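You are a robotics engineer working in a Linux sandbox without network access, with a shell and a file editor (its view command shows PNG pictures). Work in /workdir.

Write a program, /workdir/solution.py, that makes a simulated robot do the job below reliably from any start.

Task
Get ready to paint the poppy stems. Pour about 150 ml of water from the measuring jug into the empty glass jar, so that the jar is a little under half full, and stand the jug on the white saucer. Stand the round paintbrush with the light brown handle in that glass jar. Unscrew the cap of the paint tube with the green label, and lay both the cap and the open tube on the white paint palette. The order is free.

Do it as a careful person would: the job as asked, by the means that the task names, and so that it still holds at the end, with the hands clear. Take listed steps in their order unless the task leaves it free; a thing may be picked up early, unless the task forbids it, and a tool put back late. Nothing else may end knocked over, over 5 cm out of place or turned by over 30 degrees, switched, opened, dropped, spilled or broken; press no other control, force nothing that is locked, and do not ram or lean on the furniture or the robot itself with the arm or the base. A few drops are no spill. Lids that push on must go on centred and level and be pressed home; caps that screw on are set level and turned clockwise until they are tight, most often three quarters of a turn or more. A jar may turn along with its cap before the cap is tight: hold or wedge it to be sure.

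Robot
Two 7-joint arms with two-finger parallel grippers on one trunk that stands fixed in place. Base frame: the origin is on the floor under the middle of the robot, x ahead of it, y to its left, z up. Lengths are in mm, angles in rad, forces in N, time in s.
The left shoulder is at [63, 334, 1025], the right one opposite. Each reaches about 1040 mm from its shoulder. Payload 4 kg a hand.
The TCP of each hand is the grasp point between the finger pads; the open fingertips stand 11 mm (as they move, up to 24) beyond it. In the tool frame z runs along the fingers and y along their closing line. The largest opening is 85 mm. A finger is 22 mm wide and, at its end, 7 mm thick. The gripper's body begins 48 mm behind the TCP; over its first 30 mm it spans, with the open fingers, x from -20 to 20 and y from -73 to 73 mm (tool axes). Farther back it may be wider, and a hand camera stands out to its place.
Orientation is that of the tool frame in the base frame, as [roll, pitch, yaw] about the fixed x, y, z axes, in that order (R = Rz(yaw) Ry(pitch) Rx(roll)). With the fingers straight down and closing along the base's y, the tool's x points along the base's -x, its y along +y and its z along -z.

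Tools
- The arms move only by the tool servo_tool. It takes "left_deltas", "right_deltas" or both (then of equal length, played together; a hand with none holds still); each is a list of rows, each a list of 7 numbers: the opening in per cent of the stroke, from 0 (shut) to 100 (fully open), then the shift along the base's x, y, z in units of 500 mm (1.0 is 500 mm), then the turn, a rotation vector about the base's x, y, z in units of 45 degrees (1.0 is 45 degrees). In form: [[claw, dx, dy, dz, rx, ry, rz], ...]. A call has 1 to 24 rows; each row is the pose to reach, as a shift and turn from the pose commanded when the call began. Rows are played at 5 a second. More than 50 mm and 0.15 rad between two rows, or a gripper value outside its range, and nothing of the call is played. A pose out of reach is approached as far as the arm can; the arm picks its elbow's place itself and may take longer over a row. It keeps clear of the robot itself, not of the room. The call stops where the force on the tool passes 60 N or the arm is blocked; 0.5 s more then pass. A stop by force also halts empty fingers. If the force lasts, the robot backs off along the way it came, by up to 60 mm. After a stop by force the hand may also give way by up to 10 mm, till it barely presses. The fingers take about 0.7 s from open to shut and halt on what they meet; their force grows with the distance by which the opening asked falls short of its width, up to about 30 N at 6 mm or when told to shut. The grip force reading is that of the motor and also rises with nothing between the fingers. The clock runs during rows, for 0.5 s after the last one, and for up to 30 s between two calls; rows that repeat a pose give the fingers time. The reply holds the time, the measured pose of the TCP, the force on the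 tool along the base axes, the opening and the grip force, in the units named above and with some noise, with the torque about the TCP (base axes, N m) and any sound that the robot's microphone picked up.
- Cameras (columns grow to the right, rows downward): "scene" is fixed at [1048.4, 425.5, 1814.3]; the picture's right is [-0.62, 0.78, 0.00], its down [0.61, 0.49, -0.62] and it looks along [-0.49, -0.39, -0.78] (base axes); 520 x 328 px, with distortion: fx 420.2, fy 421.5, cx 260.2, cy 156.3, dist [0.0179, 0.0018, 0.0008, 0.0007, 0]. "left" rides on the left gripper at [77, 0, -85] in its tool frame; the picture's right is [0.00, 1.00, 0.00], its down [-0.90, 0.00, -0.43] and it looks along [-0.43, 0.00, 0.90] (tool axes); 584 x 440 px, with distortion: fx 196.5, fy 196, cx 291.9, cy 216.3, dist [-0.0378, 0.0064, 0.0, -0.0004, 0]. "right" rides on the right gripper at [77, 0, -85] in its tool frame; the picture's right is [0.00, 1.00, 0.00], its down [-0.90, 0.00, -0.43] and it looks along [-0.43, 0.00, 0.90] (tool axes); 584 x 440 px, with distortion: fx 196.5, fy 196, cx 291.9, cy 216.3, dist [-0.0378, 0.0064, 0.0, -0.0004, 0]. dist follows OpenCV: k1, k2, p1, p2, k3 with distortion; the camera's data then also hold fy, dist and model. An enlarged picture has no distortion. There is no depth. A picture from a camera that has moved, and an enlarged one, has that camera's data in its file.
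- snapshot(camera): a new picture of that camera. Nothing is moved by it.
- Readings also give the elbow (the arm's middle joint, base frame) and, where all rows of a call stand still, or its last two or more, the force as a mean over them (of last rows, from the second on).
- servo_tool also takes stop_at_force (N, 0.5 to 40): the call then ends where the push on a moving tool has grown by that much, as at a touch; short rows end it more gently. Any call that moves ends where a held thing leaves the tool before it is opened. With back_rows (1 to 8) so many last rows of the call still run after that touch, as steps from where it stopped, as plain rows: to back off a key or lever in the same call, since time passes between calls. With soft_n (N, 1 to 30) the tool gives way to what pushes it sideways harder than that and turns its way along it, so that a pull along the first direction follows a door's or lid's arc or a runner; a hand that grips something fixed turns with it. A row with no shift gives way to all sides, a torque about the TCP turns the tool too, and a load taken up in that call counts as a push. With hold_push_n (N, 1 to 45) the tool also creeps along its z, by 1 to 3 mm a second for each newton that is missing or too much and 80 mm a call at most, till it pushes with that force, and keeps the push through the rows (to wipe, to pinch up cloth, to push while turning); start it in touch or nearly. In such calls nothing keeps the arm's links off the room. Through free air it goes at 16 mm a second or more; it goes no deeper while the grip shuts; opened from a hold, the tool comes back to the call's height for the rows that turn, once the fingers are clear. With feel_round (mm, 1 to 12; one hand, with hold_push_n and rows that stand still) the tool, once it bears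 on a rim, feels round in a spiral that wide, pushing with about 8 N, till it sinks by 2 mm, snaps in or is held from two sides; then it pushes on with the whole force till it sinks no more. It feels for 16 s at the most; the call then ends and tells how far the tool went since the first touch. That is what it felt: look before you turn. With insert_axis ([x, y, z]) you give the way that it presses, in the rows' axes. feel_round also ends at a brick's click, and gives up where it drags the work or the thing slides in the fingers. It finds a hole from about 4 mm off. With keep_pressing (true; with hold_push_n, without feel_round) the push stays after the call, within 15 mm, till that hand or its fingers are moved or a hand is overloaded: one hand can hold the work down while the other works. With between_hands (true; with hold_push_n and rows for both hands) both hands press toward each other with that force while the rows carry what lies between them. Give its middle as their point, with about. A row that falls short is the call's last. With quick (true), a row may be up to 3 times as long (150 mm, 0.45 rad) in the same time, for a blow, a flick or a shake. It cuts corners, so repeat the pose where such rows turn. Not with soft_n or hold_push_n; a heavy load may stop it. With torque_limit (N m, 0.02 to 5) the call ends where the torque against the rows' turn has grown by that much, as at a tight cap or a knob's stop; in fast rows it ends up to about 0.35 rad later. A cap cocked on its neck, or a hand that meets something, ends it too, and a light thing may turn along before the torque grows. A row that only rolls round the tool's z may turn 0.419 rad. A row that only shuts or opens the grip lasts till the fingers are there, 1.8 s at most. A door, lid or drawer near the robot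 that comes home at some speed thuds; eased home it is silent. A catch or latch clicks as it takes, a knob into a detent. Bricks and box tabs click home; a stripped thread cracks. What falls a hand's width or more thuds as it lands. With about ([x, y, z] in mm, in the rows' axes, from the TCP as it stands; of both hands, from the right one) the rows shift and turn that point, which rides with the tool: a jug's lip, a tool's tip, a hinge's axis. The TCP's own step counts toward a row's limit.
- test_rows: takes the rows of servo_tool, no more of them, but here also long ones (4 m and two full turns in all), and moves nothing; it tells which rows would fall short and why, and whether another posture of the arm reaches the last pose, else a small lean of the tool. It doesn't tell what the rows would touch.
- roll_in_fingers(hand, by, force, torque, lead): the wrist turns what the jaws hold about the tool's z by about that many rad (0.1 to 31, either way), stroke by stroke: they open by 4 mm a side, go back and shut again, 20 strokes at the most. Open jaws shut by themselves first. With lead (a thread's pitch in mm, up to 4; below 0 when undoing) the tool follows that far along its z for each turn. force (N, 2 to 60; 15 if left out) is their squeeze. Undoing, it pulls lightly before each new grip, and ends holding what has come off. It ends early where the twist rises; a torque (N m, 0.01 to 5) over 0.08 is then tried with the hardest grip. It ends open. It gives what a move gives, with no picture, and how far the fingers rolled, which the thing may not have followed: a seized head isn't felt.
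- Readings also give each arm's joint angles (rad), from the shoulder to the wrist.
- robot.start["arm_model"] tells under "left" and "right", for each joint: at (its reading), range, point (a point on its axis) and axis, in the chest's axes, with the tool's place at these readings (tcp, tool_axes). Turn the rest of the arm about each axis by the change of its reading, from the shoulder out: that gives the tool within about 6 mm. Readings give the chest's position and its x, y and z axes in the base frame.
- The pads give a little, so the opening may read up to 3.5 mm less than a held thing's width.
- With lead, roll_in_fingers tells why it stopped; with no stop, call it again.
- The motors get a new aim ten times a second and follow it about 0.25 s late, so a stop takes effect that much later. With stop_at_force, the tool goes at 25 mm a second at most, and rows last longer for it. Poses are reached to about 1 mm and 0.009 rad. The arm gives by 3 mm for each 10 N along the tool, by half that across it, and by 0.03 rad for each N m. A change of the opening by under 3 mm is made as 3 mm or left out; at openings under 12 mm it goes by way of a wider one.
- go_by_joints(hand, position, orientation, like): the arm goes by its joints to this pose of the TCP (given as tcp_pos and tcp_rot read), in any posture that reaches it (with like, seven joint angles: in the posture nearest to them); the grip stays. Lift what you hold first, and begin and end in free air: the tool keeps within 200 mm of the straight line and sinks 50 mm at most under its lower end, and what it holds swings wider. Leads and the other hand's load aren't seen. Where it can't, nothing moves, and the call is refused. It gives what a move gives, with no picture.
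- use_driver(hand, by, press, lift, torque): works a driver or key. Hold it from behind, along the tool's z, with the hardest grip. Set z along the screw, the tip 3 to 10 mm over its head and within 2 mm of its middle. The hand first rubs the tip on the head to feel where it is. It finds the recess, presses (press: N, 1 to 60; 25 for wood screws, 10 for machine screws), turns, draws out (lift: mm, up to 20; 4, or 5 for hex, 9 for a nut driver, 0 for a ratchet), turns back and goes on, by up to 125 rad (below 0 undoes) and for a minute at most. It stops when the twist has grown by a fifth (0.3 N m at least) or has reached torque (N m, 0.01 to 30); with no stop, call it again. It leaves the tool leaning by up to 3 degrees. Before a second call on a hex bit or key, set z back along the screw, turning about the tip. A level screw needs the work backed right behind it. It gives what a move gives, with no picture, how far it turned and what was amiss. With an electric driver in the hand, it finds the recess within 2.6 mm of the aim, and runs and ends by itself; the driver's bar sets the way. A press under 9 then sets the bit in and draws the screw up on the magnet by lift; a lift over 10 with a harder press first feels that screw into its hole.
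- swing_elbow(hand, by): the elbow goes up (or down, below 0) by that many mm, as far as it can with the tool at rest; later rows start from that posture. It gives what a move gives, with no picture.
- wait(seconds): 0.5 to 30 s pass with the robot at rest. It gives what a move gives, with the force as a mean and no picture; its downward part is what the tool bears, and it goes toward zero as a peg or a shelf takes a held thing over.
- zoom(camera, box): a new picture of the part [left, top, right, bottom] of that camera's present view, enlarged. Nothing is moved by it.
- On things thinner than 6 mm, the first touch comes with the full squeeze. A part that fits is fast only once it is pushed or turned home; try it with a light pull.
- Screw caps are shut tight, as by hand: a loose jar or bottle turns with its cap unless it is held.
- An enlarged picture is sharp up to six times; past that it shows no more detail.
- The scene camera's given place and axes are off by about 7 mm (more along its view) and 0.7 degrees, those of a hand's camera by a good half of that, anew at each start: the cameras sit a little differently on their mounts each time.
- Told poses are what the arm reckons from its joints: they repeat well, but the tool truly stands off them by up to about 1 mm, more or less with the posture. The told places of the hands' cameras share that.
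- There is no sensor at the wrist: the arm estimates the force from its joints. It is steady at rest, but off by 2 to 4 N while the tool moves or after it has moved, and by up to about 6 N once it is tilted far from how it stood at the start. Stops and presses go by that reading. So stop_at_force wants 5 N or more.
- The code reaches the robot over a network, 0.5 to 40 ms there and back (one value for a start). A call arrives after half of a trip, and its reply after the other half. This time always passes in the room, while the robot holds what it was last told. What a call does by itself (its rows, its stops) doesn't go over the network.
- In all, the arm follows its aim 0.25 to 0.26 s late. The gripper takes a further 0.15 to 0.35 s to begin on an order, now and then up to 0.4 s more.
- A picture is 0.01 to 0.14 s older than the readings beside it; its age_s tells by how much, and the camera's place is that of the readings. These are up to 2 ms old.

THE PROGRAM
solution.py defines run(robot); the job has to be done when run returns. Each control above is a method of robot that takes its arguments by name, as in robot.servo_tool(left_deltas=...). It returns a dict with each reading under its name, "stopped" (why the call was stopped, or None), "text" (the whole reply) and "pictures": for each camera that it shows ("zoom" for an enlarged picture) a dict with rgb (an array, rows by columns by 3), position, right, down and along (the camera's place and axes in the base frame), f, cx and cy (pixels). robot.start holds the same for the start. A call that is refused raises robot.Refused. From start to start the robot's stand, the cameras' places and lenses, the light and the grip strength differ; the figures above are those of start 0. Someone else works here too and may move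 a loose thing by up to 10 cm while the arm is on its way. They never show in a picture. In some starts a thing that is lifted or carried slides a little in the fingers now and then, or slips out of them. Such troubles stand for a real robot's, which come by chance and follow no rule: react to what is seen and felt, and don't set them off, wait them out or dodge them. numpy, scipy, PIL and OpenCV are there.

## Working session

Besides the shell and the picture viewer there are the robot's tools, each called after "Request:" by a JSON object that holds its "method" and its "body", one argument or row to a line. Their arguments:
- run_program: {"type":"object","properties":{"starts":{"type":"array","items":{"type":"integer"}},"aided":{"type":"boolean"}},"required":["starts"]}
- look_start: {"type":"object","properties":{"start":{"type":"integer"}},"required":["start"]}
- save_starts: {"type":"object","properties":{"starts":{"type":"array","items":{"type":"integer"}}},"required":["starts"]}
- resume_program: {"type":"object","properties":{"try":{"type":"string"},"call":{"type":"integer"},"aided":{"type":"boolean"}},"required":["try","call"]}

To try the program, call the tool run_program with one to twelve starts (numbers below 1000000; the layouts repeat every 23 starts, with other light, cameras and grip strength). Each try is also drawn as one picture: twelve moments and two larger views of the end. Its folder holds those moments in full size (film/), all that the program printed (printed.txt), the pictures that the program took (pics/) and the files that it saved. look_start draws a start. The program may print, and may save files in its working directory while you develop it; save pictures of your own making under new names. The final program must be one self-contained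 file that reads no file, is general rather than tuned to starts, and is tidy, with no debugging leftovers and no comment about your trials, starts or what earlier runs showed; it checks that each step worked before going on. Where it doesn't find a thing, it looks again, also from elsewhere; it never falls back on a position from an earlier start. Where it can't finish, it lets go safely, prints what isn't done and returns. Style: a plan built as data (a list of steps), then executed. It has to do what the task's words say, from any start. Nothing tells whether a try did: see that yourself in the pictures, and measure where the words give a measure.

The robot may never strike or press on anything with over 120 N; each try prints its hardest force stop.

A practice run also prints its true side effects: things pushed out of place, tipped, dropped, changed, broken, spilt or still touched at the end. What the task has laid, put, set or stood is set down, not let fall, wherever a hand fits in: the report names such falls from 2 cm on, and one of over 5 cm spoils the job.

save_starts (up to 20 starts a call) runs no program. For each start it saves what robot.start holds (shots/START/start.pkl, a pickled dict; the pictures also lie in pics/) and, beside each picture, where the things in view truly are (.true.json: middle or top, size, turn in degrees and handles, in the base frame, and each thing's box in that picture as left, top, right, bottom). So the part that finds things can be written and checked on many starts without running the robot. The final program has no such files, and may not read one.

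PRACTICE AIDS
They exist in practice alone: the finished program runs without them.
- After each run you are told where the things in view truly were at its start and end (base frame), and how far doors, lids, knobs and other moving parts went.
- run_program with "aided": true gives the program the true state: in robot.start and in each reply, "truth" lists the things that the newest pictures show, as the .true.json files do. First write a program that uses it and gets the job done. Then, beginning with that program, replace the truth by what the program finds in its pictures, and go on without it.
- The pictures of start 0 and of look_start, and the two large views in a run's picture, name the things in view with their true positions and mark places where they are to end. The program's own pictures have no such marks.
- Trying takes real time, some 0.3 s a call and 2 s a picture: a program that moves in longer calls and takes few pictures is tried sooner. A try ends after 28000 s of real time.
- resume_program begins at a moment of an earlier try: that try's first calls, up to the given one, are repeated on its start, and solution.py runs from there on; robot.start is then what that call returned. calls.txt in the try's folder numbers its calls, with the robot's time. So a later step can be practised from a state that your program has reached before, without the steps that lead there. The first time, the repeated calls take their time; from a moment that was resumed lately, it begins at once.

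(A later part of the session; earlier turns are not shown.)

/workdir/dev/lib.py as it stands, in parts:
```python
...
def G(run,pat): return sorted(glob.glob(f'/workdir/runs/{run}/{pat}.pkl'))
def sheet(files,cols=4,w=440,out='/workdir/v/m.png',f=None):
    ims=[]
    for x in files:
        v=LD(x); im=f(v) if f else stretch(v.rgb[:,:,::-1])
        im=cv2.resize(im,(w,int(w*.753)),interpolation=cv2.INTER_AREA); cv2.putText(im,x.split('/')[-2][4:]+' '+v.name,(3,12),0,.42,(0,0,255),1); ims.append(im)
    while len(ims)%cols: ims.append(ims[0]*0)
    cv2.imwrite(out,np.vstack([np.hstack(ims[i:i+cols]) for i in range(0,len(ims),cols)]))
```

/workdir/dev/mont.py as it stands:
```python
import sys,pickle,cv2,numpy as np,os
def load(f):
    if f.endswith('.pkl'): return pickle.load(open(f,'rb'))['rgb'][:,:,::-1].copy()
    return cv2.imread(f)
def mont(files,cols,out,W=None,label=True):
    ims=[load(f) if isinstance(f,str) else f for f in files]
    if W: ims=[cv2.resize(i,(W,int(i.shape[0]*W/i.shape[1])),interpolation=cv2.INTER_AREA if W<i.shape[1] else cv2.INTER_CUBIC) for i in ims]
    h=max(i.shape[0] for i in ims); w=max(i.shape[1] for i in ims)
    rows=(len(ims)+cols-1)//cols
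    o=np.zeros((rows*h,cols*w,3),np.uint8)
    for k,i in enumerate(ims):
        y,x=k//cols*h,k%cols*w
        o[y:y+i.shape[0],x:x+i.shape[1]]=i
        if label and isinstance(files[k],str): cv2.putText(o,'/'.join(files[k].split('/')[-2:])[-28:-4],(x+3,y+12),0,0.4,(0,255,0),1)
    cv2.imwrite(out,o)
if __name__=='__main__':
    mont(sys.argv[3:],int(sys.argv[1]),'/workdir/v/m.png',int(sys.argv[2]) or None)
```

```bash
cd /workdir && ls && cat src/c_shapes* && cat src/g_water*
```

```text
__pycache__
dev
pics
runs
shots
solution.py
src
start0
truth.txt
v


# ---------------------------------------------------------------- what the things look like

# The colour step (lighter, redder, yellower) from the outside of an edge to its inside.
ANY = (0, 0, 0)
DARK = (-1.0, 0, 0)
WHITE = (0.15, 0, 0)
GREY = (0, 0.05, -0.08)
WATER = (-0.15, -0.08, -0.06)
GREEN = (-0.6, -0.42, 0.42)
BROWN = (-0.33, 0.25, 0.35)


def agreement(across, along, expected):
    """How well the colour steps across and along edges agree with the expected ones: -1 to 1."""
    weights = np.array([1, 2, 2], np.float32)
    across, along, expected = (np.asarray(c, np.float32) * weights for c in (across, along, expected))
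    dot = lambda a, b: np.einsum("...k,...k", a, b)
    size, clutter, wanted = (np.sqrt(dot(c, c)) for c in (across, along, expected))
    right = dot(across, expected) / np.maximum(wanted, 1e-6)
    wrong = np.sqrt(abs(size ** 2 - right ** 2))
    coloured = (right - 0.5 * wrong) / (size + 0.25 * wanted + 1e-6)
    plain = (size - clutter) / (size + clutter + 0.04)
    return np.nan_to_num(np.where(wanted > 0, coloured, plain))


def edge(start, end, count, expected=ANY, depth=9):
    """Samples of an edge that has its inside on the left, seen from above, and is so deep."""
    along = unit(np.subtract(end, start))
    return [(p, unit(np.cross(along, Z)), along, expected, depth) for p in np.linspace(start, end, count)]


def ridge(start, end, count):
    """Samples of a thin bright line."""
    return edge(start, end, count, WHITE, 0) + edge(end, start, count, WHITE, 0)


def circle(radius, z, count, expected=ANY, depth=9, outward=1):
    return [(radius * h + z * Z, h * outward, np.cross(Z, h), expected, depth)
            for h in heading(np.linspace(0, 360, count, endpoint=False))]


def arc(radius, z, middle, half, count, expected=ANY):
    return [(radius * h + z * Z, h, np.cross(Z, h), expected, 9)
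            for h in heading(middle + np.linspace(-half, half, count))]


def moved(samples, by):
    axes = by[:3, :3]
    return [(carry(by, point), axes @ outward, axes @ along, *rest) for point, outward, along, *rest in samples]


def mirrored(samples):
    return samples + moved(samples, np.diag([1, -1, 1, 1]))


class Shape:
    """A thing's edges, in a frame that has z up from its support and x along its length."""

    def __init__(self, samples, marks=(), step=2, turn_step=360, least=0.4, lift=0, distance=310):
        self.points, self.outward, self.along, self.expected, self.depth = map(np.array, zip(*samples, *marks))
        self.marks = slice(-len(marks), None)   # the edges that tell it from things like it
        self.step, self.turn_step = step, turn_step
        self.least = least                      # the score from which it counts as seen
        self.lift = lift                        # how high above the table it may lie
        self.distance = distance                # from how high above the table it is seen best

    def agreements(self, view, poses, reach=0.0):
        distance = np.linalg.norm(carry(poses[0], self.points[0]) - place(view.camera))
        reach = max(reach, 1.8 * distance / view.focal)
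        inside = self.points - self.outward * np.minimum(self.depth, reach)[:, None]
        outside = self.points + self.outward * reach
        sideways = self.along * reach
        a, b, c, d = (view.sample(carry(poses, points))
                      for points in (inside, outside, self.points + sideways, self.points - sideways))
        return agreement(a - b, c - d, self.expected)

    def score(self, view, at):
        """How surely the view shows the shape at this pose; what is out of view counts as 0."""
        agreements = self.agreements(view, at[None])[0]
        return float(min(agreements.mean(), agreements[self.marks].mean()))

    def best(self, view, poses, reach):
        return poses[self.agreements(view, poses, reach).mean(1).argmax()]

    def spread(self, shift, lift=0):
        """Room for a fit of the shape lying level: this far sideways, and a turn to match."""
        return shift, shift, lift, 0, 0, self.turn_step % 360 * shift / 4


JAR_HEIGHT, JAR_RADIUS = 105, 38
JUG_HEIGHT, JUG_RADIUS, JUG_SPOUT = 145, 59.7, 71
SAUCER_FLOOR, PALETTE_FLOOR = 9, 10
TUBE_AXIS, TUBE_CAP = 8, 37.5
BRUSH_AXIS, BRUSH_HALF = 3.5, 82


def jug_inside(height):
    return 47.6 + 0.0615 * height


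def jug_rim(angles, expected=ANY):
    radius = lambda a: JUG_RADIUS + np.interp(min(a, 360 - a), [0, 6, 12, 20, 30, 42], [11.3, 10.5, 8.3, 5, 2, 0])
    at = lambda a: radius(a) * heading(a) + JUG_HEIGHT * Z
    return [edge(at(a), at(a + 0.5), 1, expected)[0] for a in angles]


def jug_handle(expected=ANY):
    return mirrored(edge((-63, 10.4, 140), (-90, 10.4, 138), 10, expected)
                    + edge((-94.5, 7, 134), (-94.5, 2, 134), 3, expected))


JUG_RIM = mirrored(jug_rim(np.r_[4:41:4.5, 52:161:12]))


def jug_shape(level):
    return Shape(JUG_RIM + jug_handle() + circle(jug_inside(level), level, 24, WATER),
                 step=2.5, turn_step=10, least=0.3, distance=380)


def jug_from_handle(level):
    """The jug as the hand over its handle sees it: only the far side of the water shows."""
    return Shape(JUG_RIM + arc(jug_inside(level), level, 42, 82, 34, WATER), least=0.35)


def jug_from(camera):
    """As much of the jug's outline as the camera at this point, on the hand that holds it, sees."""
    radius = lambda z: jug_inside(z) + 2
    middle, half = azimuth(camera), np.degrees(np.arccos(radius(camera[2]) / apart(camera, Z)))
    walls = [(radius(z) * h + z * Z, h, unit(0.0615 * h + Z), ANY, 9)
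             for h in heading([middle - half, middle + half]) for z in np.linspace(10, 125, 4)]
    handle = edge((-65, 8.3, 138), (-80, 8.3, 138), 8) + edge((-80, -11, 133), (-65, -11, 133), 8)
    return Shape(arc(radius(0), 1, middle, half, 16) + walls + handle + jug_rim(np.r_[16:43:3, 96:109:6, 162:260:4]))


def saucer_from(camera):
    """The part of the saucer that the jug over it doesn't hide from this point."""
    return Shape(arc(74.5, 20, azimuth(camera), 70, 30, WHITE))


def jar_from(camera):
    """The jar's rim as a dark line, seen at a slant from this point."""
    return Shape([(point, side * unit(np.cross(along, point - camera)), along, DARK, 0)
                  for point, _, along, *_ in circle(33.5, JAR_HEIGHT - 1.5, 32) for side in (-4.5, 4.5)], least=0.6)


def brush_from(side):
    """The round brush as it is seen from this side."""
    outline = (edge((36, 3.3, 0), (-27, 3.1, 0), 10, BROWN, 3) + edge((-32, 2.9, 0), (-64, 2.1, 0), 4, ANY, 2)
               + edge((78.4, 0.9, 0), (69.4, 3.1, 0), 4, DARK, 1.5) + edge((64.6, 1.5, 2.5), (64.6, 0.4, 2.5), 2, DARK))
    marks = (edge((-69, 2, 0), (-80, 1.6, 0), 3, BROWN, 1.7) + edge((-28.3, 1, 2.8), (-28.3, 0.3, 2.8), 2, BROWN)
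             + edge((-66.1, 0.2, 2), (-66.1, 0.6, 2), 2, BROWN))
    roll = pose(BRUSH_AXIS * Z) @ turn((azimuth(side[1:]) - 90) * X)
    return Shape(moved(mirrored(outline), roll), moved(mirrored(marks), roll), turn_step=3, lift=18)


JUG_TOP = Shape(sum((jug_rim(np.r_[2:360:4], colour) + jug_handle(colour) for colour in (ANY, GREY)), []))
JAR = Shape(circle(35, JAR_HEIGHT, 24, DARK, 1.5) + circle(32, JAR_HEIGHT, 24, DARK, 1.5, -1), distance=360)
SAUCER = Shape(circle(74.5, 20, 60, WHITE) + circle(30.5, 9, 16), step=2.5)
TUBE_BODY = edge((27, 8.6, 8), (-36, 12.2, 5), 8) + edge((-38, 9, 5), (-38, 3, 5), 2)
TUBE_BAND = mirrored(edge((-16, 1, 10), (-16, 9, 8), 4, GREEN, 1.5) + edge((-19, 9, 8), (-19, 1, 10), 4, GREEN, 1.5))
TUBE = Shape(mirrored(TUBE_BODY + edge((41, 6.2, 9), (34, 6.2, 9), 3) + edge((43, 1.5, 10), (43, 4, 10), 2)),
             TUBE_BAND, turn_step=10, lift=18)
OPEN_TUBE = Shape(mirrored(TUBE_BODY + edge((37.5, 3.4, 9), (33, 3.4, 9), 2, depth=3)),
                  TUBE_BAND, turn_step=10, lift=18)
BRUSH = brush_from(Z)
TUBE_END = Shape(moved(circle(6.1, 43, 32), frame(9 * Z, X, Y)))
CAP = Shape(circle(6.1, 10, 32), step=1, least=0.55, lift=12, distance=250)
PALETTE = Shape(
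    mirrored(edge((105, 162, 21), (-100, 162, 21), 8) + edge((-116, 145, 21), (-116, 10, 21), 6)
             + ridge((109, 10, 21), (109, 150, 21), 4) + ridge((100, 119, 21), (-68, 119, 21), 5)
             + ridge((-73, 112, 21), (-73, 12, 21), 4) + ridge((100, 0, 21), (-100, 0, 21), 4)
             + sum((ridge((-105, y, 21), (-82, y, 21), 2) for y in (34, 68, 102)), [])),
    step=3, turn_step=2, least=0.25, distance=410)


def search(view, shape, table, keep=4):
    """Rough poses at which the view may show the shape standing on the table."""
    ray = view.rays(np.array(view.image.shape[1::-1])[None] / 2)[0]
    height = view.camera[2, 3] - table
    centre = place(view.camera) + ray * height / max(-ray[2], 0.5)
    margin = int(np.linalg.norm(shape.points[:, :2], axis=1).max() / shape.step) + 2
    half = min(420, 0.65 * height * view.image.shape[1] / view.focal)
    points = grid(np.r_[centre[:2], table + shape.lift / 2], half + margin * shape.step, shape.step)
    layers, responses = {}, {}

    def response(z, expected, depth, direction):
        key = z, expected, depth, direction
        if z not in layers:
            layers[z] = view.sample(points + z * Z)
        if key not in responses:
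            shifts = heading(direction + np.array([0, 180, 90, 270])) * [[0.8 if depth else 0], [1], [1], [1]]
            a, b, c, d = (cv2.warpAffine(layers[z], np.c_[np.eye(2), shift[:2]], points.shape[:2])
                          for shift in shifts)
            responses[key] = agreement(a - b, c - d, expected)
        return responses[key]

    size = len(points) - 2 * margin
    best, best_angle = np.full((size, size), -np.inf, np.float32), np.zeros((size, size))
    for angle in range(0, 360, shape.turn_step):
        total = np.zeros_like(best)
        for point, outward, expected, depth in zip(carry(turn(angle * Z), shape.points),
                                                   shape.outward, shape.expected, shape.depth):
            x, y = margin + np.round(point[:2] / shape.step).astype(int)
            direction = round((azimuth(outward) + angle) / 30) % 12 * 30
            total += response(round(point[2] / 7) * 7, tuple(expected), depth > 0, direction)[y:y + size, x:x + size]
        best_angle[total > best] = angle
        best = np.maximum(best, total)
    found = []
    for _ in range(keep):
        y, x = np.unravel_index(best.argmax(), best.shape)
        found.append(pose(points[y + margin, x + margin]) @ turn(best_angle[y, x] * Z))
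        cv2.circle(best, (int(x), int(y)), int(20 / shape.step), -1e9, -1)
    return found


def maximise(objective, spread, rounds=16, tries=300):
    """Cross-entropy search about zero; the objective is told how coarsely to look, in mm."""
    random = np.random.default_rng(0)
    mean, cover = np.zeros(len(spread)), np.diag(np.square(spread, dtype=float))
    for k in range(rounds):
        changes = random.multivariate_normal(mean, cover, tries, method="eigh")
        elite = changes[np.argsort(-objective(changes, 3 * 0.75 ** k))[:tries // 10]]
        mean, cover = elite.mean(0), 0.4 * cover + 0.6 * np.cov(elite.T)
    return mean


def fit(sightings, guess, spread, about=None, **effort):
    """The pose near the guess at which each (view, shape) agrees best; the spread is in the frame "about"."""
    about = guess if about is None else about
    changed = lambda changes: about @ nudge(changes) @ (inverse(about) @ guess)

    def objective(changes, reach):
        poses = changed(changes)
        return sum(shape.agreements(view, poses, reach).mean(1) for view, shape in sightings)
    return changed(maximise(objective, spread, **effort))


def seen(shape, view, guess, share=1.0):
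    """The pose near the guess at which the view shows the shape, or None."""
    found = fit([(view, shape)], guess, shape.spread(4, shape.lift / 4))
    return found if shape.score(view, found) >= shape.least * share else None


def locate(views, shape, table):
    """Candidates for where the shape stands, the likeliest first."""
    scored = []
    for view in views:
        for guess in search(view, shape, table):
            guess = fit([(view, shape)], guess, shape.spread(3), rounds=7, tries=100)
            if shape.score(view, guess) > shape.least / 2:
                guess = fit([(other, shape) for other in views], guess, shape.spread(3, shape.lift / 3), tries=120)
                scores = sorted(shape.score(other, guess) for other in views)
                scored.append((np.mean(scores[-3:]), guess))
    return sorted(scored, key=lambda pair: -pair[0])


def newcomer(before, after, middle):
    """Where a small thing has turned up between two sets of views from the same places, or None."""
    points = np.vstack([grid(middle + z * Z, 350, 2) for z in (6, 14, 22)])
    then, now = (np.array([view.sample(points) for view in views]) for views in (before, after))
    change = np.median(np.nan_to_num(np.linalg.norm(now - then, axis=3) * np.exp(now[..., 0])), 0)
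    spots = cv2.GaussianBlur(change, (0, 0), 2) - cv2.GaussianBlur(change, (0, 0), 5)
    return points[np.unravel_index(spots.argmax(), spots.shape)] if spots.max() > 10 else None


# ---------------------------------------------------------------- water

JAR_INSIDE, JAR_FLOOR = 35, 3


def jar_volume(level):
    return max(0.0, np.pi * JAR_INSIDE ** 2 * (level - JAR_FLOOR) / 1000)


def jug_volume(level):
    heights = np.linspace(2.5, level, 50)
    return float(np.mean(np.pi * jug_inside(heights) ** 2) * (level - 2.5) / 1000)


def retained(tilt):
    """How much water the jug holds at this tilt."""
    heights = np.linspace(2.5, JUG_HEIGHT, 200)
    radii = jug_inside(heights)
    shore = np.clip((63 - (JUG_HEIGHT - heights) / np.tan(np.radians(tilt))) / radii, -1, 1)
    areas = radii ** 2 * (np.arccos(shore) - shore * np.sqrt(1 - shore ** 2))
    return float(areas.mean() * (JUG_HEIGHT - 2.5) / 1000)


def tilt_to_retain(volume):
    return brentq(lambda tilt: retained(tilt) - np.clip(volume, 10, 1000), 10, 89)


def level_in_jug(volume):
    return brentq(lambda level: jug_volume(level) - max(volume, 0), 0, JUG_HEIGHT)


def jug_level(view, jug):
    """The water's level in the jug, seen from above; the jug widens toward its rim."""
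    disc = Shape(circle(50, 0, 72, WATER))
    tried = jug @ pose([(x, y, z) for z in np.arange(-5, 120, 1.5) for x in (-2, 0, 2) for y in (-2, 0, 2)])
    found = fit([(view, disc)], disc.best(view, tried, 0.8), disc.spread(0.5, 1.5))
    if disc.score(view, found) < disc.least:
        raise Failed("no water is seen in the jug")
    camera, seeming = view.camera[2, 3] - jug[2, 3], found[2, 3] - jug[2, 3]
    return brentq(lambda h: jug_inside(h) / (camera - h) - 50 / (camera - seeming), -50, 160)


def jar_level(view, jar):
    """The water's level in the jar, seen at a slant, or None. Only the near shore is not bent by the glass."""
    facing = azimuth(place(view.camera) - place(jar))
    shore = Shape(arc(JAR_INSIDE, 0, facing, 48, 33, WATER))
    levels = np.arange(JAR_FLOOR, 90, 0.5)
    scores = shore.agreements(view, pose(place(jar) + levels[:, None] * Z), 1.2).mean(1)
    scores = np.convolve(scores, np.ones(5) / 5, "same")
    return levels[scores.argmax()] if scores.max() > 0.22 else None


# ---------------------------------------------------------------- the steps: looking round

def look_round(studio):
    views = studio.first_views
    if views:
        studio.offset = 20 * heading(azimuth(studio.offset) + 135)
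    for hand in (studio.left, studio.right):
        views[hand], middle = studio.survey(hand)
        hand.mount_error, table = calibrate(views[hand], middle)
    studio.table = table
    for thing in (studio.jug, studio.jar, studio.saucer, studio.tube, studio.brush, studio.palette):
        hand = studio.left if thing is studio.palette else studio.right
        for score, guess in locate(views[hand], thing.shape, table)[:1]:
            if score > thing.shape.least / 2:
                thing.at = guess


def find_saucer(studio):
    studio.find(studio.saucer, studio.right)


# ---------------------------------------------------------------- the steps: water

WANTED = 150
POUR_TOWARD, WATCH_TOWARD = 100, -35
CARRY_HEIGHT = 36
# One finger goes inside the jug's wall, the other outside its handle.
JUG_GRASP, JUG_GAP = hand_down((-77.5, 0, 112), -90), 49


def take_jug(studio):
    hand, jug = studio.right, studio.jug
    if hand.has(jug):
        return
    put_back(studio, hand)
    studio.rest(studio.left)
    studio.find(studio.jar, hand)
    view = studio.find(jug, hand)
    jug.at = JUG_TOP.best(view, jug.at @ turn(np.arange(0, 360, 1.5)[:, None] * Z), 2)
    if studio.in_jug is None:
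        studio.in_jug = jug_volume(jug_level(view, jug.at))
    level = level_in_jug(studio.in_jug)
    jug.shape = jug_shape(level)
    jug.at = fit([(view, jug.shape)], jug.at, jug.shape.spread(1.5))
    grasp = studio.reach_for(jug, hand, JUG_GRASP, 66, 110, jug_from_handle(level))
    if hand.move(grasp, speed=25, touch=10):
        raise Failed("a finger met the jug's rim")
    hand.grip(0)
    if abs(hand.gap - JUG_GAP) > 3:
        raise Failed(f"the fingers closed to {hand.gap} mm, not on the jug's wall and handle")
    studio.lift(hand, jug, CARRY_HEIGHT)
    follow_jug(hand)


def follow_jug(hand):
    """See how the jug hangs in the fingers; if it hangs low and could be set down, it has to be taken anew."""
    view = hand.look(carry(hand.held, JUG_HEIGHT * Z), 400)
    hand.follow([(view, jug_from(hand.seen_from(hand.held)))], (1.5, 1, 4, 1.5, 1.5, 1), slides=(0, 10, 20, 30))
    if inverse(hand.hold)[2, 3] > JUG_GRASP[2, 3] + 14 and hand.held[2, 2] > 0.95:
        hand.secure = False
        raise Failed("the jug has slid down in the fingers")


def carry_jug(studio, goal):
    """Move the upright jug to the goal pose; it goes over the jar only if it can't pass it."""
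    hand = studio.right
    start = hand.held
    shift, spin = difference(start, goal)
    shares = np.linspace(0, 1, int(max(np.linalg.norm(shift) / 14, np.linalg.norm(spin) / 4)) + 3)
    way = [pose(place(start) + s * shift) @ turn(s * spin) @ pose(axes=start[:3, :3])
           for s in shares ** 2 * (3 - 2 * shares)]
    room = min(apart(carry(jug, point), place(studio.jar.at)) - radius
               for jug in way for point, radius in ((0 * X, 54), (-90 * X, 15)))
    rise = (JAR_HEIGHT + 15 - CARRY_HEIGHT) * Z * (room < JAR_RADIUS + 5)
    if rise.any():
        hand.shift(rise, speed=60)
    hand.servo([pose(rise) @ jug @ inverse(hand.hold) for jug in way])
    hand.move(goal @ inverse(hand.hold), speed=60)
    hand.check_load()


def pouring(studio, tilt):
    """The jug's pose at this tilt: its lip comes over the jar's mouth and sinks as it tilts."""
    ahead = np.interp(tilt, [0, 30, 48], [-52, -30, -8])
    over = np.interp(tilt, [0, 30, 48, 60], [JUG_HEIGHT + CARRY_HEIGHT - JAR_HEIGHT, 47, 26, 18])
    return (pose(place(studio.jar.at)) @ turn(POUR_TOWARD * Z) @ pose((ahead, 0, JAR_HEIGHT + over))
            @ turn(tilt * Y) @ pose((-JUG_SPOUT, 0, -JUG_HEIGHT)))


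def tilt_jug(studio, end, speed):
    hand = studio.right
    start = np.degrees(np.arccos(min(1, hand.held[2, 2])))
    tilts = np.linspace(start, end, int(abs(end - start) / speed / ROW_TIME) + 2)[1:]
    hand.servo([pouring(studio, tilt) @ inverse(hand.hold) for tilt in tilts])


def watch_jar(studio, height=50, distance=260):
    """Put the left camera where it sees the jar from the side; tell whether the jar is still there."""
    hand = studio.left
    studio.travel(hand, hand.facing(place(studio.jar.at) + height * Z, distance, WATCH_TOWARD, 52, WATCH_TOWARD))
    return sees_jar(studio, hand)


def sees_jar(studio, hand):
    return studio.still_there(studio.jar, hand, jar_from(hand.seen_from(studio.jar.at)), within=7)


def bring_jug_to_jar(studio):
    if not watch_jar(studio):
        studio.find(studio.jar, studio.left)
    carry_jug(studio, pouring(studio, 0))
    if not watch_jar(studio):
        raise Failed("the jar is not seen in front of the jug")
    follow_jug(studio.right)


def pour(studio):
    """Pour in small portions, and read the level in the jar after each."""
    jar, total = studio.jar, studio.in_jug + studio.in_jar
    kept = studio.in_jug + 40         # what the jug should hold after a portion; its fill is known only roughly
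    try:
        tilt_jug(studio, tilt_to_retain(kept + 110), 10)
        for _ in range(10):
            view = studio.left.picture(JAR, jar.at)
            level = jar_level(view, jar.at)
            if level is None and total - kept > 90:
                raise Failed("no water is seen to arrive in the jar")
            studio.in_jar = jar_volume(level or 0)
            studio.in_jug = total - studio.in_jar
            if studio.in_jar > WANTED - 7:
                return
            if not watch_jar(studio):
                raise Failed("the jar is no longer under the jug's lip")
            follow_jug(studio.right)
            kept -= min(0.8 * (WANTED - studio.in_jar) + 2, 50)
            tilt = tilt_to_retain(kept)
            tilt_jug(studio, tilt, 3)
            studio.link.call("wait", seconds=2.5)
            tilt_jug(studio, tilt - 4, 4)
            studio.link.call("wait", seconds=1.5)
        raise Failed(f"the jar holds only {studio.in_jar:.0f} ml")
    finally:
        tilt_jug(studio, 0, 10)
        studio.jug.shape = jug_shape(level_in_jug(studio.in_jug))


def stand_jug(studio):
    hand, saucer = studio.right, studio.saucer
    studio.rest(studio.left)
    follow_jug(hand)
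    for toward in (-45, -25, -5):
        over = pose(place(saucer.at) + CARRY_HEIGHT * Z) @ turn(toward * Z)
        if hand.postures(over @ inverse(hand.hold)):
            break
    carry_jug(studio, over)
    if not studio.still_there(saucer, hand, saucer_from(hand.seen_from(saucer.at)), share=1, within=8):
        put_back(studio, hand)
        studio.find(saucer, hand)
        raise Failed("the saucer was not under the jug")
    studio.set_down(hand, CARRY_HEIGHT - SAUCER_FLOOR, studio.table + SAUCER_FLOOR, 66)


def check_jug(studio):
    studio.find(studio.jug, studio.right)
    if apart(place(studio.jug.at), place(studio.saucer.at)) > 15:
        raise Failed("the jug does not stand in the middle of the saucer")
```

```bash
cd /workdir && ls runs/043_start40 | head -100; cat dev/lib.py; cat dev/tail.py; cat dev/lg.sh dev/sm.sh
```

```text
001_look_round_l.pkl
002_look_round_l.pkl
003_look_round_l.pkl
004_look_round_l.pkl
005_look_round_r.pkl
006_look_round_r.pkl
007_look_round_r.pkl
008_look_round_r.pkl
009_look_round_r.pkl
010_find_saucer_r.pkl
011_take_jug_r.pkl
012_take_jug_r.pkl
013_take_jug_r.pkl
014_take_jug_r.pkl
015_bring_jug_to_jar_l.pkl
016_bring_jug_to_jar_l.pkl
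017_bring_jug_to_jar_r.pkl
018_pour_l.pkl
019_pour_l.pkl
020_pour_r.pkl
021_pour_l.pkl
022_pour_l.pkl
023_pour_r.pkl
024_pour_l.pkl
025_pour_l.pkl
026_pour_r.pkl
027_pour_l.pkl
028_pour_l.pkl
029_pour_r.pkl
030_pour_l.pkl
031_bring_jug_to_jar_l.pkl
032_bring_jug_to_jar_l.pkl
033_bring_jug_to_jar_r.pkl
034_pour_l.pkl
035_pour_l.pkl
036_pour_r.pkl
037_pour_l.pkl
038_bring_jug_to_jar_l.pkl
039_bring_jug_to_jar_l.pkl
040_bring_jug_to_jar_r.pkl
041_pour_l.pkl
042_pour_l.pkl
043_pour_r.pkl
044_pour_l.pkl
045_pour_l.pkl
046_pour_r.pkl
047_pour_l.pkl
048_pour_l.pkl
049_pour_r.pkl
050_pour_l.pkl
051_bring_jug_to_jar_l.pkl
052_bring_jug_to_jar_l.pkl
053_bring_jug_to_jar_r.pkl
054_pour_l.pkl
055_pour_l.pkl
056_pour_r.pkl
057_pour_l.pkl
058_pour_l.pkl
059_pour_r.pkl
060_pour_l.pkl
061_pour_l.pkl
062_pour_r.pkl
063_pour_l.pkl
064_bring_jug_to_jar_l.pkl
065_bring_jug_to_jar_l.pkl
066_bring_jug_to_jar_r.pkl
067_pour_l.pkl
068_pour_l.pkl
069_pour_r.pkl
070_pour_l.pkl
071_pour_l.pkl
072_pour_r.pkl
073_pour_l.pkl
074_pour_l.pkl
075_pour_r.pkl
076_pour_l.pkl
077_bring_jug_to_jar_l.pkl
078_bring_jug_to_jar_l.pkl
079_bring_jug_to_jar_r.pkl
080_pour_l.pkl
081_pour_l.pkl
082_pour_r.pkl
083_pour_l.pkl
084_pour_l.pkl
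085_pour_r.pkl
086_pour_l.pkl
087_pour_l.pkl
088_pour_r.pkl
089_pour_l.pkl
090_stand_jug_r.pkl
091_stand_jug_r.pkl
092_check_jug_r.pkl
093_take_tube_r.pkl
094_take_tube_r.pkl
095_unscrew_cap_r.pkl
096_unscrew_cap_l.pkl
097_lay_cap_l.pkl
098_lay_cap_l.pkl
099_check_cap_l.pkl
100_check_cap_l.pkl
import glob,pickle,sys,time,json
sys.path.insert(0,'/workdir/dev')
from mont import mont
for f in sorted(glob.glob('/workdir/src/*.py')): exec(compile(open(f).read(),f,'exec'))
np.set_printoptions(precision=2,suppress=True,linewidth=200)
def LV(f,err=np.zeros(6)):
    p=pickle.load(open(f,'rb')); t=p['tcp']; v=View(p,pose(*t) if isinstance(t,tuple) else t,np.array(err)); v.rgb=p['rgb']; v.truth={t['name']:t for t in (p.get('truth') or [])[::-1]}; v.pic=p; return v
def stretch(im,lo=.5,hi=99.5):
    a,b=np.percentile(im[im.sum(-1)>0],[lo,hi]); return np.clip((im-a)/(b-a)*255,0,255).astype(np.uint8)
def rect(v,T,ur,vr,s,g=None):
    us=np.arange(ur[0],ur[1],1/s); vs=np.arange(vr[1],vr[0],-1/s)
    P=place(T)+us[None,:,None]*T[:3,0]+vs[:,None,None]*T[:3,1]
    im=stretch(cv2.remap(v.rgb[:,:,::-1],v.project(P).astype(np.float32),None,cv2.INTER_CUBIC))
    if g:
        ov=im.copy()
        for u in range(int(np.ceil(ur[0]/g))*g,int(ur[1]),g):
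            x=int(round((u-ur[0])*s)); cv2.line(ov,(x,0),(x,9999),(255,255,0),1)
            for i in(im,ov): cv2.putText(i,str(u),(x+2,10),0,0.35,(0,0,255),1)
        for u in range(int(np.ceil(vr[0]/g))*g,int(vr[1]),g):
            y=int(round((vr[1]-u)*s)); cv2.line(ov,(0,y),(9999,y),(255,255,0),1)
            for i in(im,ov): cv2.putText(i,str(u),(2,y-2),0,0.35,(0,0,255),1)
        im=cv2.addWeighted(im,0.75,ov,0.25,0)
    return im
def draw(v,P,scale=1,col=(0,255,0),im=None):
    if im is None: im=cv2.resize(stretch(v.rgb[:,:,::-1]),None,fx=scale,fy=scale,interpolation=cv2.INTER_CUBIC)
    for u,w in v.project(np.reshape(P,(-1,3))):
        u,w=int(round((u+.5)*scale-.5)),int(round((w+.5)*scale-.5))
        if 0<=u<im.shape[1] and 0<=w<im.shape[0]: im[w:w+2,u:u+2]=col
    return im
def LD(f):
    p=pickle.load(open(f,'rb')); v=View(p,p['tcp'],p['err']); v.rgb=p['rgb']; v.pic=p; v.at=p['at']; v.table=p['table']; v.truth=p['known']; v.name=f.split('/')[-1][:-4]; return v
def G(run,pat): return sorted(glob.glob(f'/workdir/runs/{run}/{pat}.pkl'))
def sheet(files,cols=4,w=440,out='/workdir/v/m.png',f=None):
    ims=[]
    for x in files:
        v=LD(x); im=f(v) if f else stretch(v.rgb[:,:,::-1])
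        im=cv2.resize(im,(w,int(w*.753)),interpolation=cv2.INTER_AREA); cv2.putText(im,x.split('/')[-2][4:]+' '+v.name,(3,12),0,.42,(0,0,255),1); ims.append(im)
    while len(ims)%cols: ims.append(ims[0]*0)
    cv2.imwrite(out,np.vstack([np.hstack(ims[i:i+cols]) for i in range(0,len(ims),cols)]))

# ---- dev hooks
import pickle, time
LOG = open('log.txt', 'w')
def log(*a):
    print(*[np.round(x, 2).tolist() if isinstance(x, (np.ndarray, float, np.floating)) else x for x in a], file=LOG, flush=True)
_print = print
def print(*a, **k):
    _print(*a, **k)
    if not k: log('PRINT', *a)
DEV = dict(step='', n=0, known={}, st=None, thing=None)
NAMES = {'measuring jug': ('jug', 180, 15.5), 'glass jar': ('jar', 0, 0), 'saucer': ('saucer', 0, 0), 'sap green paint tube': ('tube', 90, 0), 'round paintbrush': ('brush', -90, 0), 'paint palette': ('palette', 0, 0)}
NAMES['tube cap'] = ('cap', 0, 0)
THINGS = 'jug jar saucer tube cap brush palette'.split()
_call = Link.call
def call(self, name, **k):
    try: o = _call(self, name, **k)
    except Failed as e: log('REFUSED', name, str(e)[:150]); raise
    st = DEV['st']
    for t in o.get('truth') or []:
        n = t['name']
        if n == 'tube cap' and t['centre'][0] > 700 and abs(t['centre'][1] - 110) < 110: continue
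        if n not in NAMES and 'cap' not in n and 'slat' not in n and 'brush' not in n:
            old = DEV.setdefault('others', {}).get(n); DEV['others'][n] = t
            if old and np.linalg.norm(np.subtract(t['centre'], old['centre'])) > 12: log('MOVED other', self.readings['t'], n, old['centre'], t['centre'])
        if n in NAMES:
            old = DEV['known'].get(n); held = [h for h in (st.left, st.right) if h.load is getattr(st, NAMES[n][0])]
            if held:
                p = held[0].pose; loc = carry(inverse(p), t['centre'])
                if np.linalg.norm(loc - DEV.get('in' + n, 999)) > 2.5: log('  inhand', self.readings['t'], n[-5:], loc.round(), 'z', t['centre'][2], t['yaw'], t['tilt'], 'gap', held[0].gap, held[0].squeeze); DEV['in' + n] = loc
            elif old and (n != 'tube cap' or st.cap.at is not None) and np.linalg.norm(np.subtract(t['centre'], old['centre'])) > 3: log('MOVED', self.readings['t'], n, old['centre'], old['yaw'], '->', t['centre'], t['yaw'], t['tilt'], 'tcp', place(st.left.pose).round(), place(st.right.pose).round())
            DEV['known'][n] = t
    if name == 'zoom': DEV['pic'] = dict(o['pictures']['zoom'], truth=o.get('truth'))
    if name == 'roll_in_fingers': log('  roll', o['text'][-90:].replace('\n', '|'), 'gaps', st.left.gap, st.right.gap, st.right.squeeze)
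    elif o.get('stopped'): log('  stop', o['t'], o['stopped'][8:60], place(st.left.pose if 'left_deltas' in k else st.right.pose))
    for t in o.get('truth') or []:
        if 'blob' in t['name'] or 'drop' in t['name']: log('BLOB', t['name'], t['centre'])
    for key in o:
        if 'sound' in key and o[key]: log('  SOUND', o.get('t'), o[key])
    if name == 'go_by_joints': log('jump', k['hand'], o['t'], np.array(k['position']).round(), np.array(o[k['hand'] + '_joint angles']), np.array(o[k['hand'] + '_elbow']).round())
    return o
Link.call = call
_look = Hand.look
def look(self, *a, **k):
    v = _look(self, *a, **k); DEV['n'] += 1; st = DEV['st']
    v.name = f"{DEV['n']:03d}_{DEV['step']}_{self.side[0]}"
    pickle.dump(dict(DEV['pic'], tcp=self.pose, err=self.mount_error, table=st.table, at={n: getattr(st, n).at for n in THINGS}, hands={h.side: (h.pose, h.hold, h.gap) for h in (st.left, st.right)}, known=DEV['known']), open(v.name + '.pkl', 'wb'))
    return v
Hand.look = look
_grip = Hand.grip
def grip(self, w):
    _grip(self, w)
    if self.squeeze > 1: log('  grip', self.side, float(w), self.gap, self.squeeze)
Hand.grip = grip
for _n in ('find', 'still_there'):
    def _mk(f):
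        def g(self, thing, *a, **k):
            DEV['thing'] = thing; return f(self, thing, *a, **k)
        return g
    setattr(Studio, _n, _mk(getattr(Studio, _n)))
_seen = seen
def seen(shape, view, guess, *a, **k):
    ok = _seen(shape, view, guess, *a, **k); found = ok if ok is not None else _seen(shape, view, guess, -9); e = ''
    for n, (s, dy, off) in NAMES.items():
        if getattr(DEV['st'], s) is DEV['thing'] and n in DEV['known']:
            t = DEV['known'][n]; d = inverse(pose([*t['centre'][:2], 750]) @ turn([0, 0, t['yaw'] + dy]) @ pose([off, 0, 0])) @ found
            e = f"err {place(d).round(1)} {yaw(d) * (shape.turn_step < 360):.1f}"
    log('  see', view.name, DEV['thing'].name, ok is not None, shape.score(view, found), 'shift', round(apart(place(found), place(guess)), 1), e); return ok
_init = Studio.__init__
def init(self, robot):
    DEV['st'] = self; _init(self, robot)
Studio.__init__ = init
def wrap(f):
    def g(st):
        DEV['step'] = f.__name__; log(f.__name__, st.link.readings['t'], 'cpu', round(time.process_time()))
        try: return f(st)
        except Failed as e: raise
    g.__name__ = f.__name__
    return g
PLAN = [Job(j.goal, tuple(map(wrap, j.steps)), tuple(map(wrap, j.check)), j.needs) for j in PLAN]
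_jl = jar_level
def jar_level(view, *a):
    r = _jl(view, *a); log('  level', view.name, r, jar_volume(r or 0)); return r

_servo = Hand.servo
def servo(self, *a, **k):
    r = _servo(self, *a, **k)
    if 'dips' in k: log('  pinch', k['dips'][0], self.gap, self.squeeze)
    return r
Hand.servo = servo

_follow = Hand.follow
def follow(self, s, *a, **k):
    old = self.held; e = ''
    try: _follow(self, s, *a, **k)
    finally:
        found = self.held if self.load else old
        for n, (a, dy, off) in NAMES.items():
            if getattr(DEV['st'], a) is self.load and n in DEV['known']:
                mid = dict(jug=(-15.5, 0, 72.3), tube=(0, 0, 7.3), brush=(0, 0, 3.5)).get(a, (0, 0, 5))
                e = f"err {(carry(found, mid) - DEV['known'][n]['centre']).round(1)} was {(carry(old, mid) - DEV['known'][n]['centre']).round(1)} tilt {np.degrees(np.arccos(min(1, found[2, 2]))):.1f}/{DEV['known'][n]['tilt']}"
        log('  follow', s[0][0].name, np.array([sh.score(v, found) for v, sh in s]), np.array([sh.score(v, old) for v, sh in s]), 'tcp', place(inverse(self.hold)).round(), e)
Hand.follow = follow
_score = Shape.score
def score(self, view, at):
    r = _score(self, view, at)
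    if DEV['step'] == 'check_brush' and self is BRUSH: log('  brush', r, place(at))
    return r
Shape.score = score
d=${1:-$(ls -d /workdir/runs/*|tail -1)}; grep -v -E "${X:-^jump}" $d/log.txt | sed 's/\.0\b//g' | cut -c1-${W:-170}
# summary of unusual things in the newest batch
n=${1:-$(ls /workdir/runs|tail -1|cut -c1-3)}
python3 - $n <<'PY'
import sys,glob,re
for d in sorted(glob.glob(f'/workdir/runs/{sys.argv[1]}_*')):
    L=[re.sub(r'\.0\b','',l.rstrip()) for l in open(d+'/log.txt')]
    lv=[l.split()[-1] for l in L if l.startswith('  level')]
    pin=[l.split()[-1] for l in L if l.startswith('  pinch')]
    print(d.split('_')[-1],'ml',' '.join(lv),'| pinch',' '.join(pin),'|',' '.join(l.split()[1] for l in L if l.startswith('  brush')))
    last={}
    for l in L:
        if l.startswith('  inhand'):
            m=re.match(r'  inhand \S+ (.{5}) \[(.*?)\]',l); p=[float(x) for x in m[2].split(',')]
            if m[1] in last and max(abs(a-b) for a,b in zip(p,last[m[1]]))>5.5: print('    ',l[:100],'from',last[m[1]])
            last[m[1]]=p
        elif re.match(r'MOVED|REFUSED|BLOB|  SOUND|PRINT',l) and 'All done' not in l and not (l.startswith('MOVED') and ('paintbrush' in l and ', 82' in l or 'tube cap' in l and ', 766]' in l)) or ' False ' in l: print('    ',l[:150])
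PY
```

```bash
cd /workdir && bash dev/lg.sh runs/043_start40 | head -70; cat > dev/t1.py <<'E'
from lib import *
fs=G('043_start40','*_pour_l')
sheet([fs[i] for i in (0,2,4,6,8,9,11,12)]+G('043_start41','*_pour_l')[::2][:4],cols=4,w=400,f=lambda v:v.rgb[:,:,::-1].copy())
E
cd dev && python3 t1.py
```

```text
look_round 0 cpu 1
find_saucer 72.3 cpu 40
  see 010_find_saucer_r saucer True 0.7 shift 1.3 err [-0.9  1.4  0.9] 0
take_jug 104.6 cpu 40
  see 011_take_jug_r glass jar True 0.77 shift 0.9 err [-0.7  1.5  0.9] 0
  see 012_take_jug_r measuring jug True 0.39 shift 1.8 err [ 0.4 -2.   0.9] -0.5
  see 013_take_jug_r measuring jug True 0.46 shift 1.6 err [ 1.  -0.6  0.9] 0
  grip right 0 49.2 31.9
  inhand 120.9 g jug [-1, -60, 42] z 856 -91 2 gap 48.8 31.5
  follow 014_take_jug_r [0.62] [0.51] tcp [-77, -1, 111] err [0.9 0.2 1.8] was [1.2 1.6 1.4] tilt 2/2
bring_jug_to_jar 120.9 cpu 42
  see 015_bring_jug_to_jar_l glass jar True 0.54 shift 4.2 err [ 2.  -1.7  0.9] 0
  see 016_bring_jug_to_jar_l glass jar True 0.55 shift 4 err [ 1.9 -1.5  0.9] 0
  follow 017_bring_jug_to_jar_r [0.53] [0.53] tcp [-77, -1, 111] err [1.  0.5 2.2] was [1.  0.5 2.2] tilt 0.1/0
pour 133.4 cpu 42
  level 018_pour_l None 0
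  see 019_pour_l glass jar True 0.53 shift 3.9 err [ 1.8 -1.4  0.9] 0
  follow 020_pour_r [0.51] [0.35] tcp [-76, 2, 111] err [1.5 1.1 1.7] was [0.7 2.1 1.1] tilt 52.7/52
  level 021_pour_l None 0
  see 022_pour_l glass jar True 0.53 shift 4 err [ 1.9 -1.5  0.9] 0
  follow 023_pour_r [0.49] [0.49] tcp [-76, 2, 111] err [1.2 1.1 2.2] was [1.2 1.1 2.2] tilt 55.1/54
  level 024_pour_l None 0
  see 025_pour_l glass jar True 0.54 shift 3.9 err [ 1.8 -1.5  0.9] 0
  follow 026_pour_r [0.47] [0.47] tcp [-76, 2, 111] err [1.3 0.9 2. ] was [1.3 0.9 2. ] tilt 57.4/57
  level 027_pour_l 24.5 82.74
  see 028_pour_l glass jar True 0.54 shift 3.9 err [ 1.8 -1.4  0.9] 0
  follow 029_pour_r [0.44] [0.44] tcp [-76, 2, 111] err [0.8 1.8 2.4] was [0.8 1.8 2.4] tilt 59.9/59
  level 030_pour_l None 0
PRINT pour: no water is seen to arrive in the jar
take_jug 190.1 cpu 45
bring_jug_to_jar 190.1 cpu 45
  see 031_bring_jug_to_jar_l glass jar True 0.56 shift 4 err [ 1.9 -1.5  0.9] 0
  see 032_bring_jug_to_jar_l glass jar True 0.56 shift 4 err [ 1.9 -1.5  0.9] 0
  follow 033_bring_jug_to_jar_r [0.6] [0.43] tcp [-77, 1, 111] err [2.  0.6 2.2] was [ 1.8 -0.8  1.9] tilt 1.2/1
pour 192.3 cpu 45
  level 034_pour_l None 0
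  see 035_pour_l glass jar True 0.54 shift 3.9 err [ 1.8 -1.5  0.9] 0
  follow 036_pour_r [0.48] [0.37] tcp [-77, -1, 113] err [1.1 0.7 0.4] was [2.1 2.  1.1] tilt 55.5/55
  level 037_pour_l None 0
PRINT pour: no water is seen to arrive in the jar
take_jug 218.7 cpu 46
bring_jug_to_jar 218.7 cpu 46
  see 038_bring_jug_to_jar_l glass jar True 0.56 shift 3.9 err [ 1.8 -1.4  0.9] 0
  see 039_bring_jug_to_jar_l glass jar True 0.56 shift 3.9 err [ 1.8 -1.5  0.9] 0
  follow 040_bring_jug_to_jar_r [0.6] [0.5] tcp [-77, 0, 112] err [1.2 0.5 1.8] was [0.7 0.4 0.6] tilt 0.8/1
pour 220.9 cpu 46
  level 041_pour_l None 0
  see 042_pour_l glass jar True 0.55 shift 3.9 err [ 1.8 -1.5  0.9] 0
  follow 043_pour_r [0.49] [0.36] tcp [-77, -1, 112] err [0.2 0.7 1.9] was [0.6 1.8 2.1] tilt 52.3/52
  level 044_pour_l None 0
  see 045_pour_l glass jar True 0.55 shift 3.9 err [ 1.8 -1.5  0.9] 0
  follow 046_pour_r [0.47] [0.47] tcp [-77, -1, 112] err [0.2 1.1 1.2] was [0.2 1.1 1.2] tilt 55/55
  level 047_pour_l None 0
  see 048_pour_l glass jar True 0.55 shift 3.8 err [ 1.7 -1.5  0.9] 0
  follow 049_pour_r [0.45] [0.45] tcp [-77, -1, 112] err [0.5 0.8 0.7] was [0.5 0.8 0.7] tilt 57.2/57
  level 050_pour_l None 0
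PRINT pour: no water is seen to arrive in the jar
take_jug 266.6 cpu 48
bring_jug_to_jar 266.6 cpu 48
  see 051_bring_jug_to_jar_l glass jar True 0.56 shift 4 err [ 1.8 -1.5  0.9] 0
  see 052_bring_jug_to_jar_l glass jar True 0.57 shift 3.9 err [ 1.8 -1.5  0.9] 0
  follow 053_bring_jug_to_jar_r [0.58] [0.47] tcp [-77, -0, 112] err [0.8 0.1 1.6] was [ 0.5 -0.6  1.4] tilt 1.3/1
pour 269.1 cpu 48
  level 054_pour_l None 0
  see 055_pour_l glass jar True 0.55 shift 3.9 err [ 1.8 -1.5  0.9] 0
  follow 056_pour_r [0.51] [0.41] tcp [-76, 0, 111] err [0.9 0.9 1.8] was [0.2 1.3 0.3] tilt 53/52
  level 057_pour_l None 0
  see 058_pour_l glass jar True 0.55 shift 3.9 err [ 1.8 -1.5  0.9] 0
  follow 059_pour_r [0.44] [0.44] tcp [-76, 0, 111] err [1.  1.6 2.1] was [1.  1.6 2.1] tilt 54.8/54
  level 060_pour_l None 0
```

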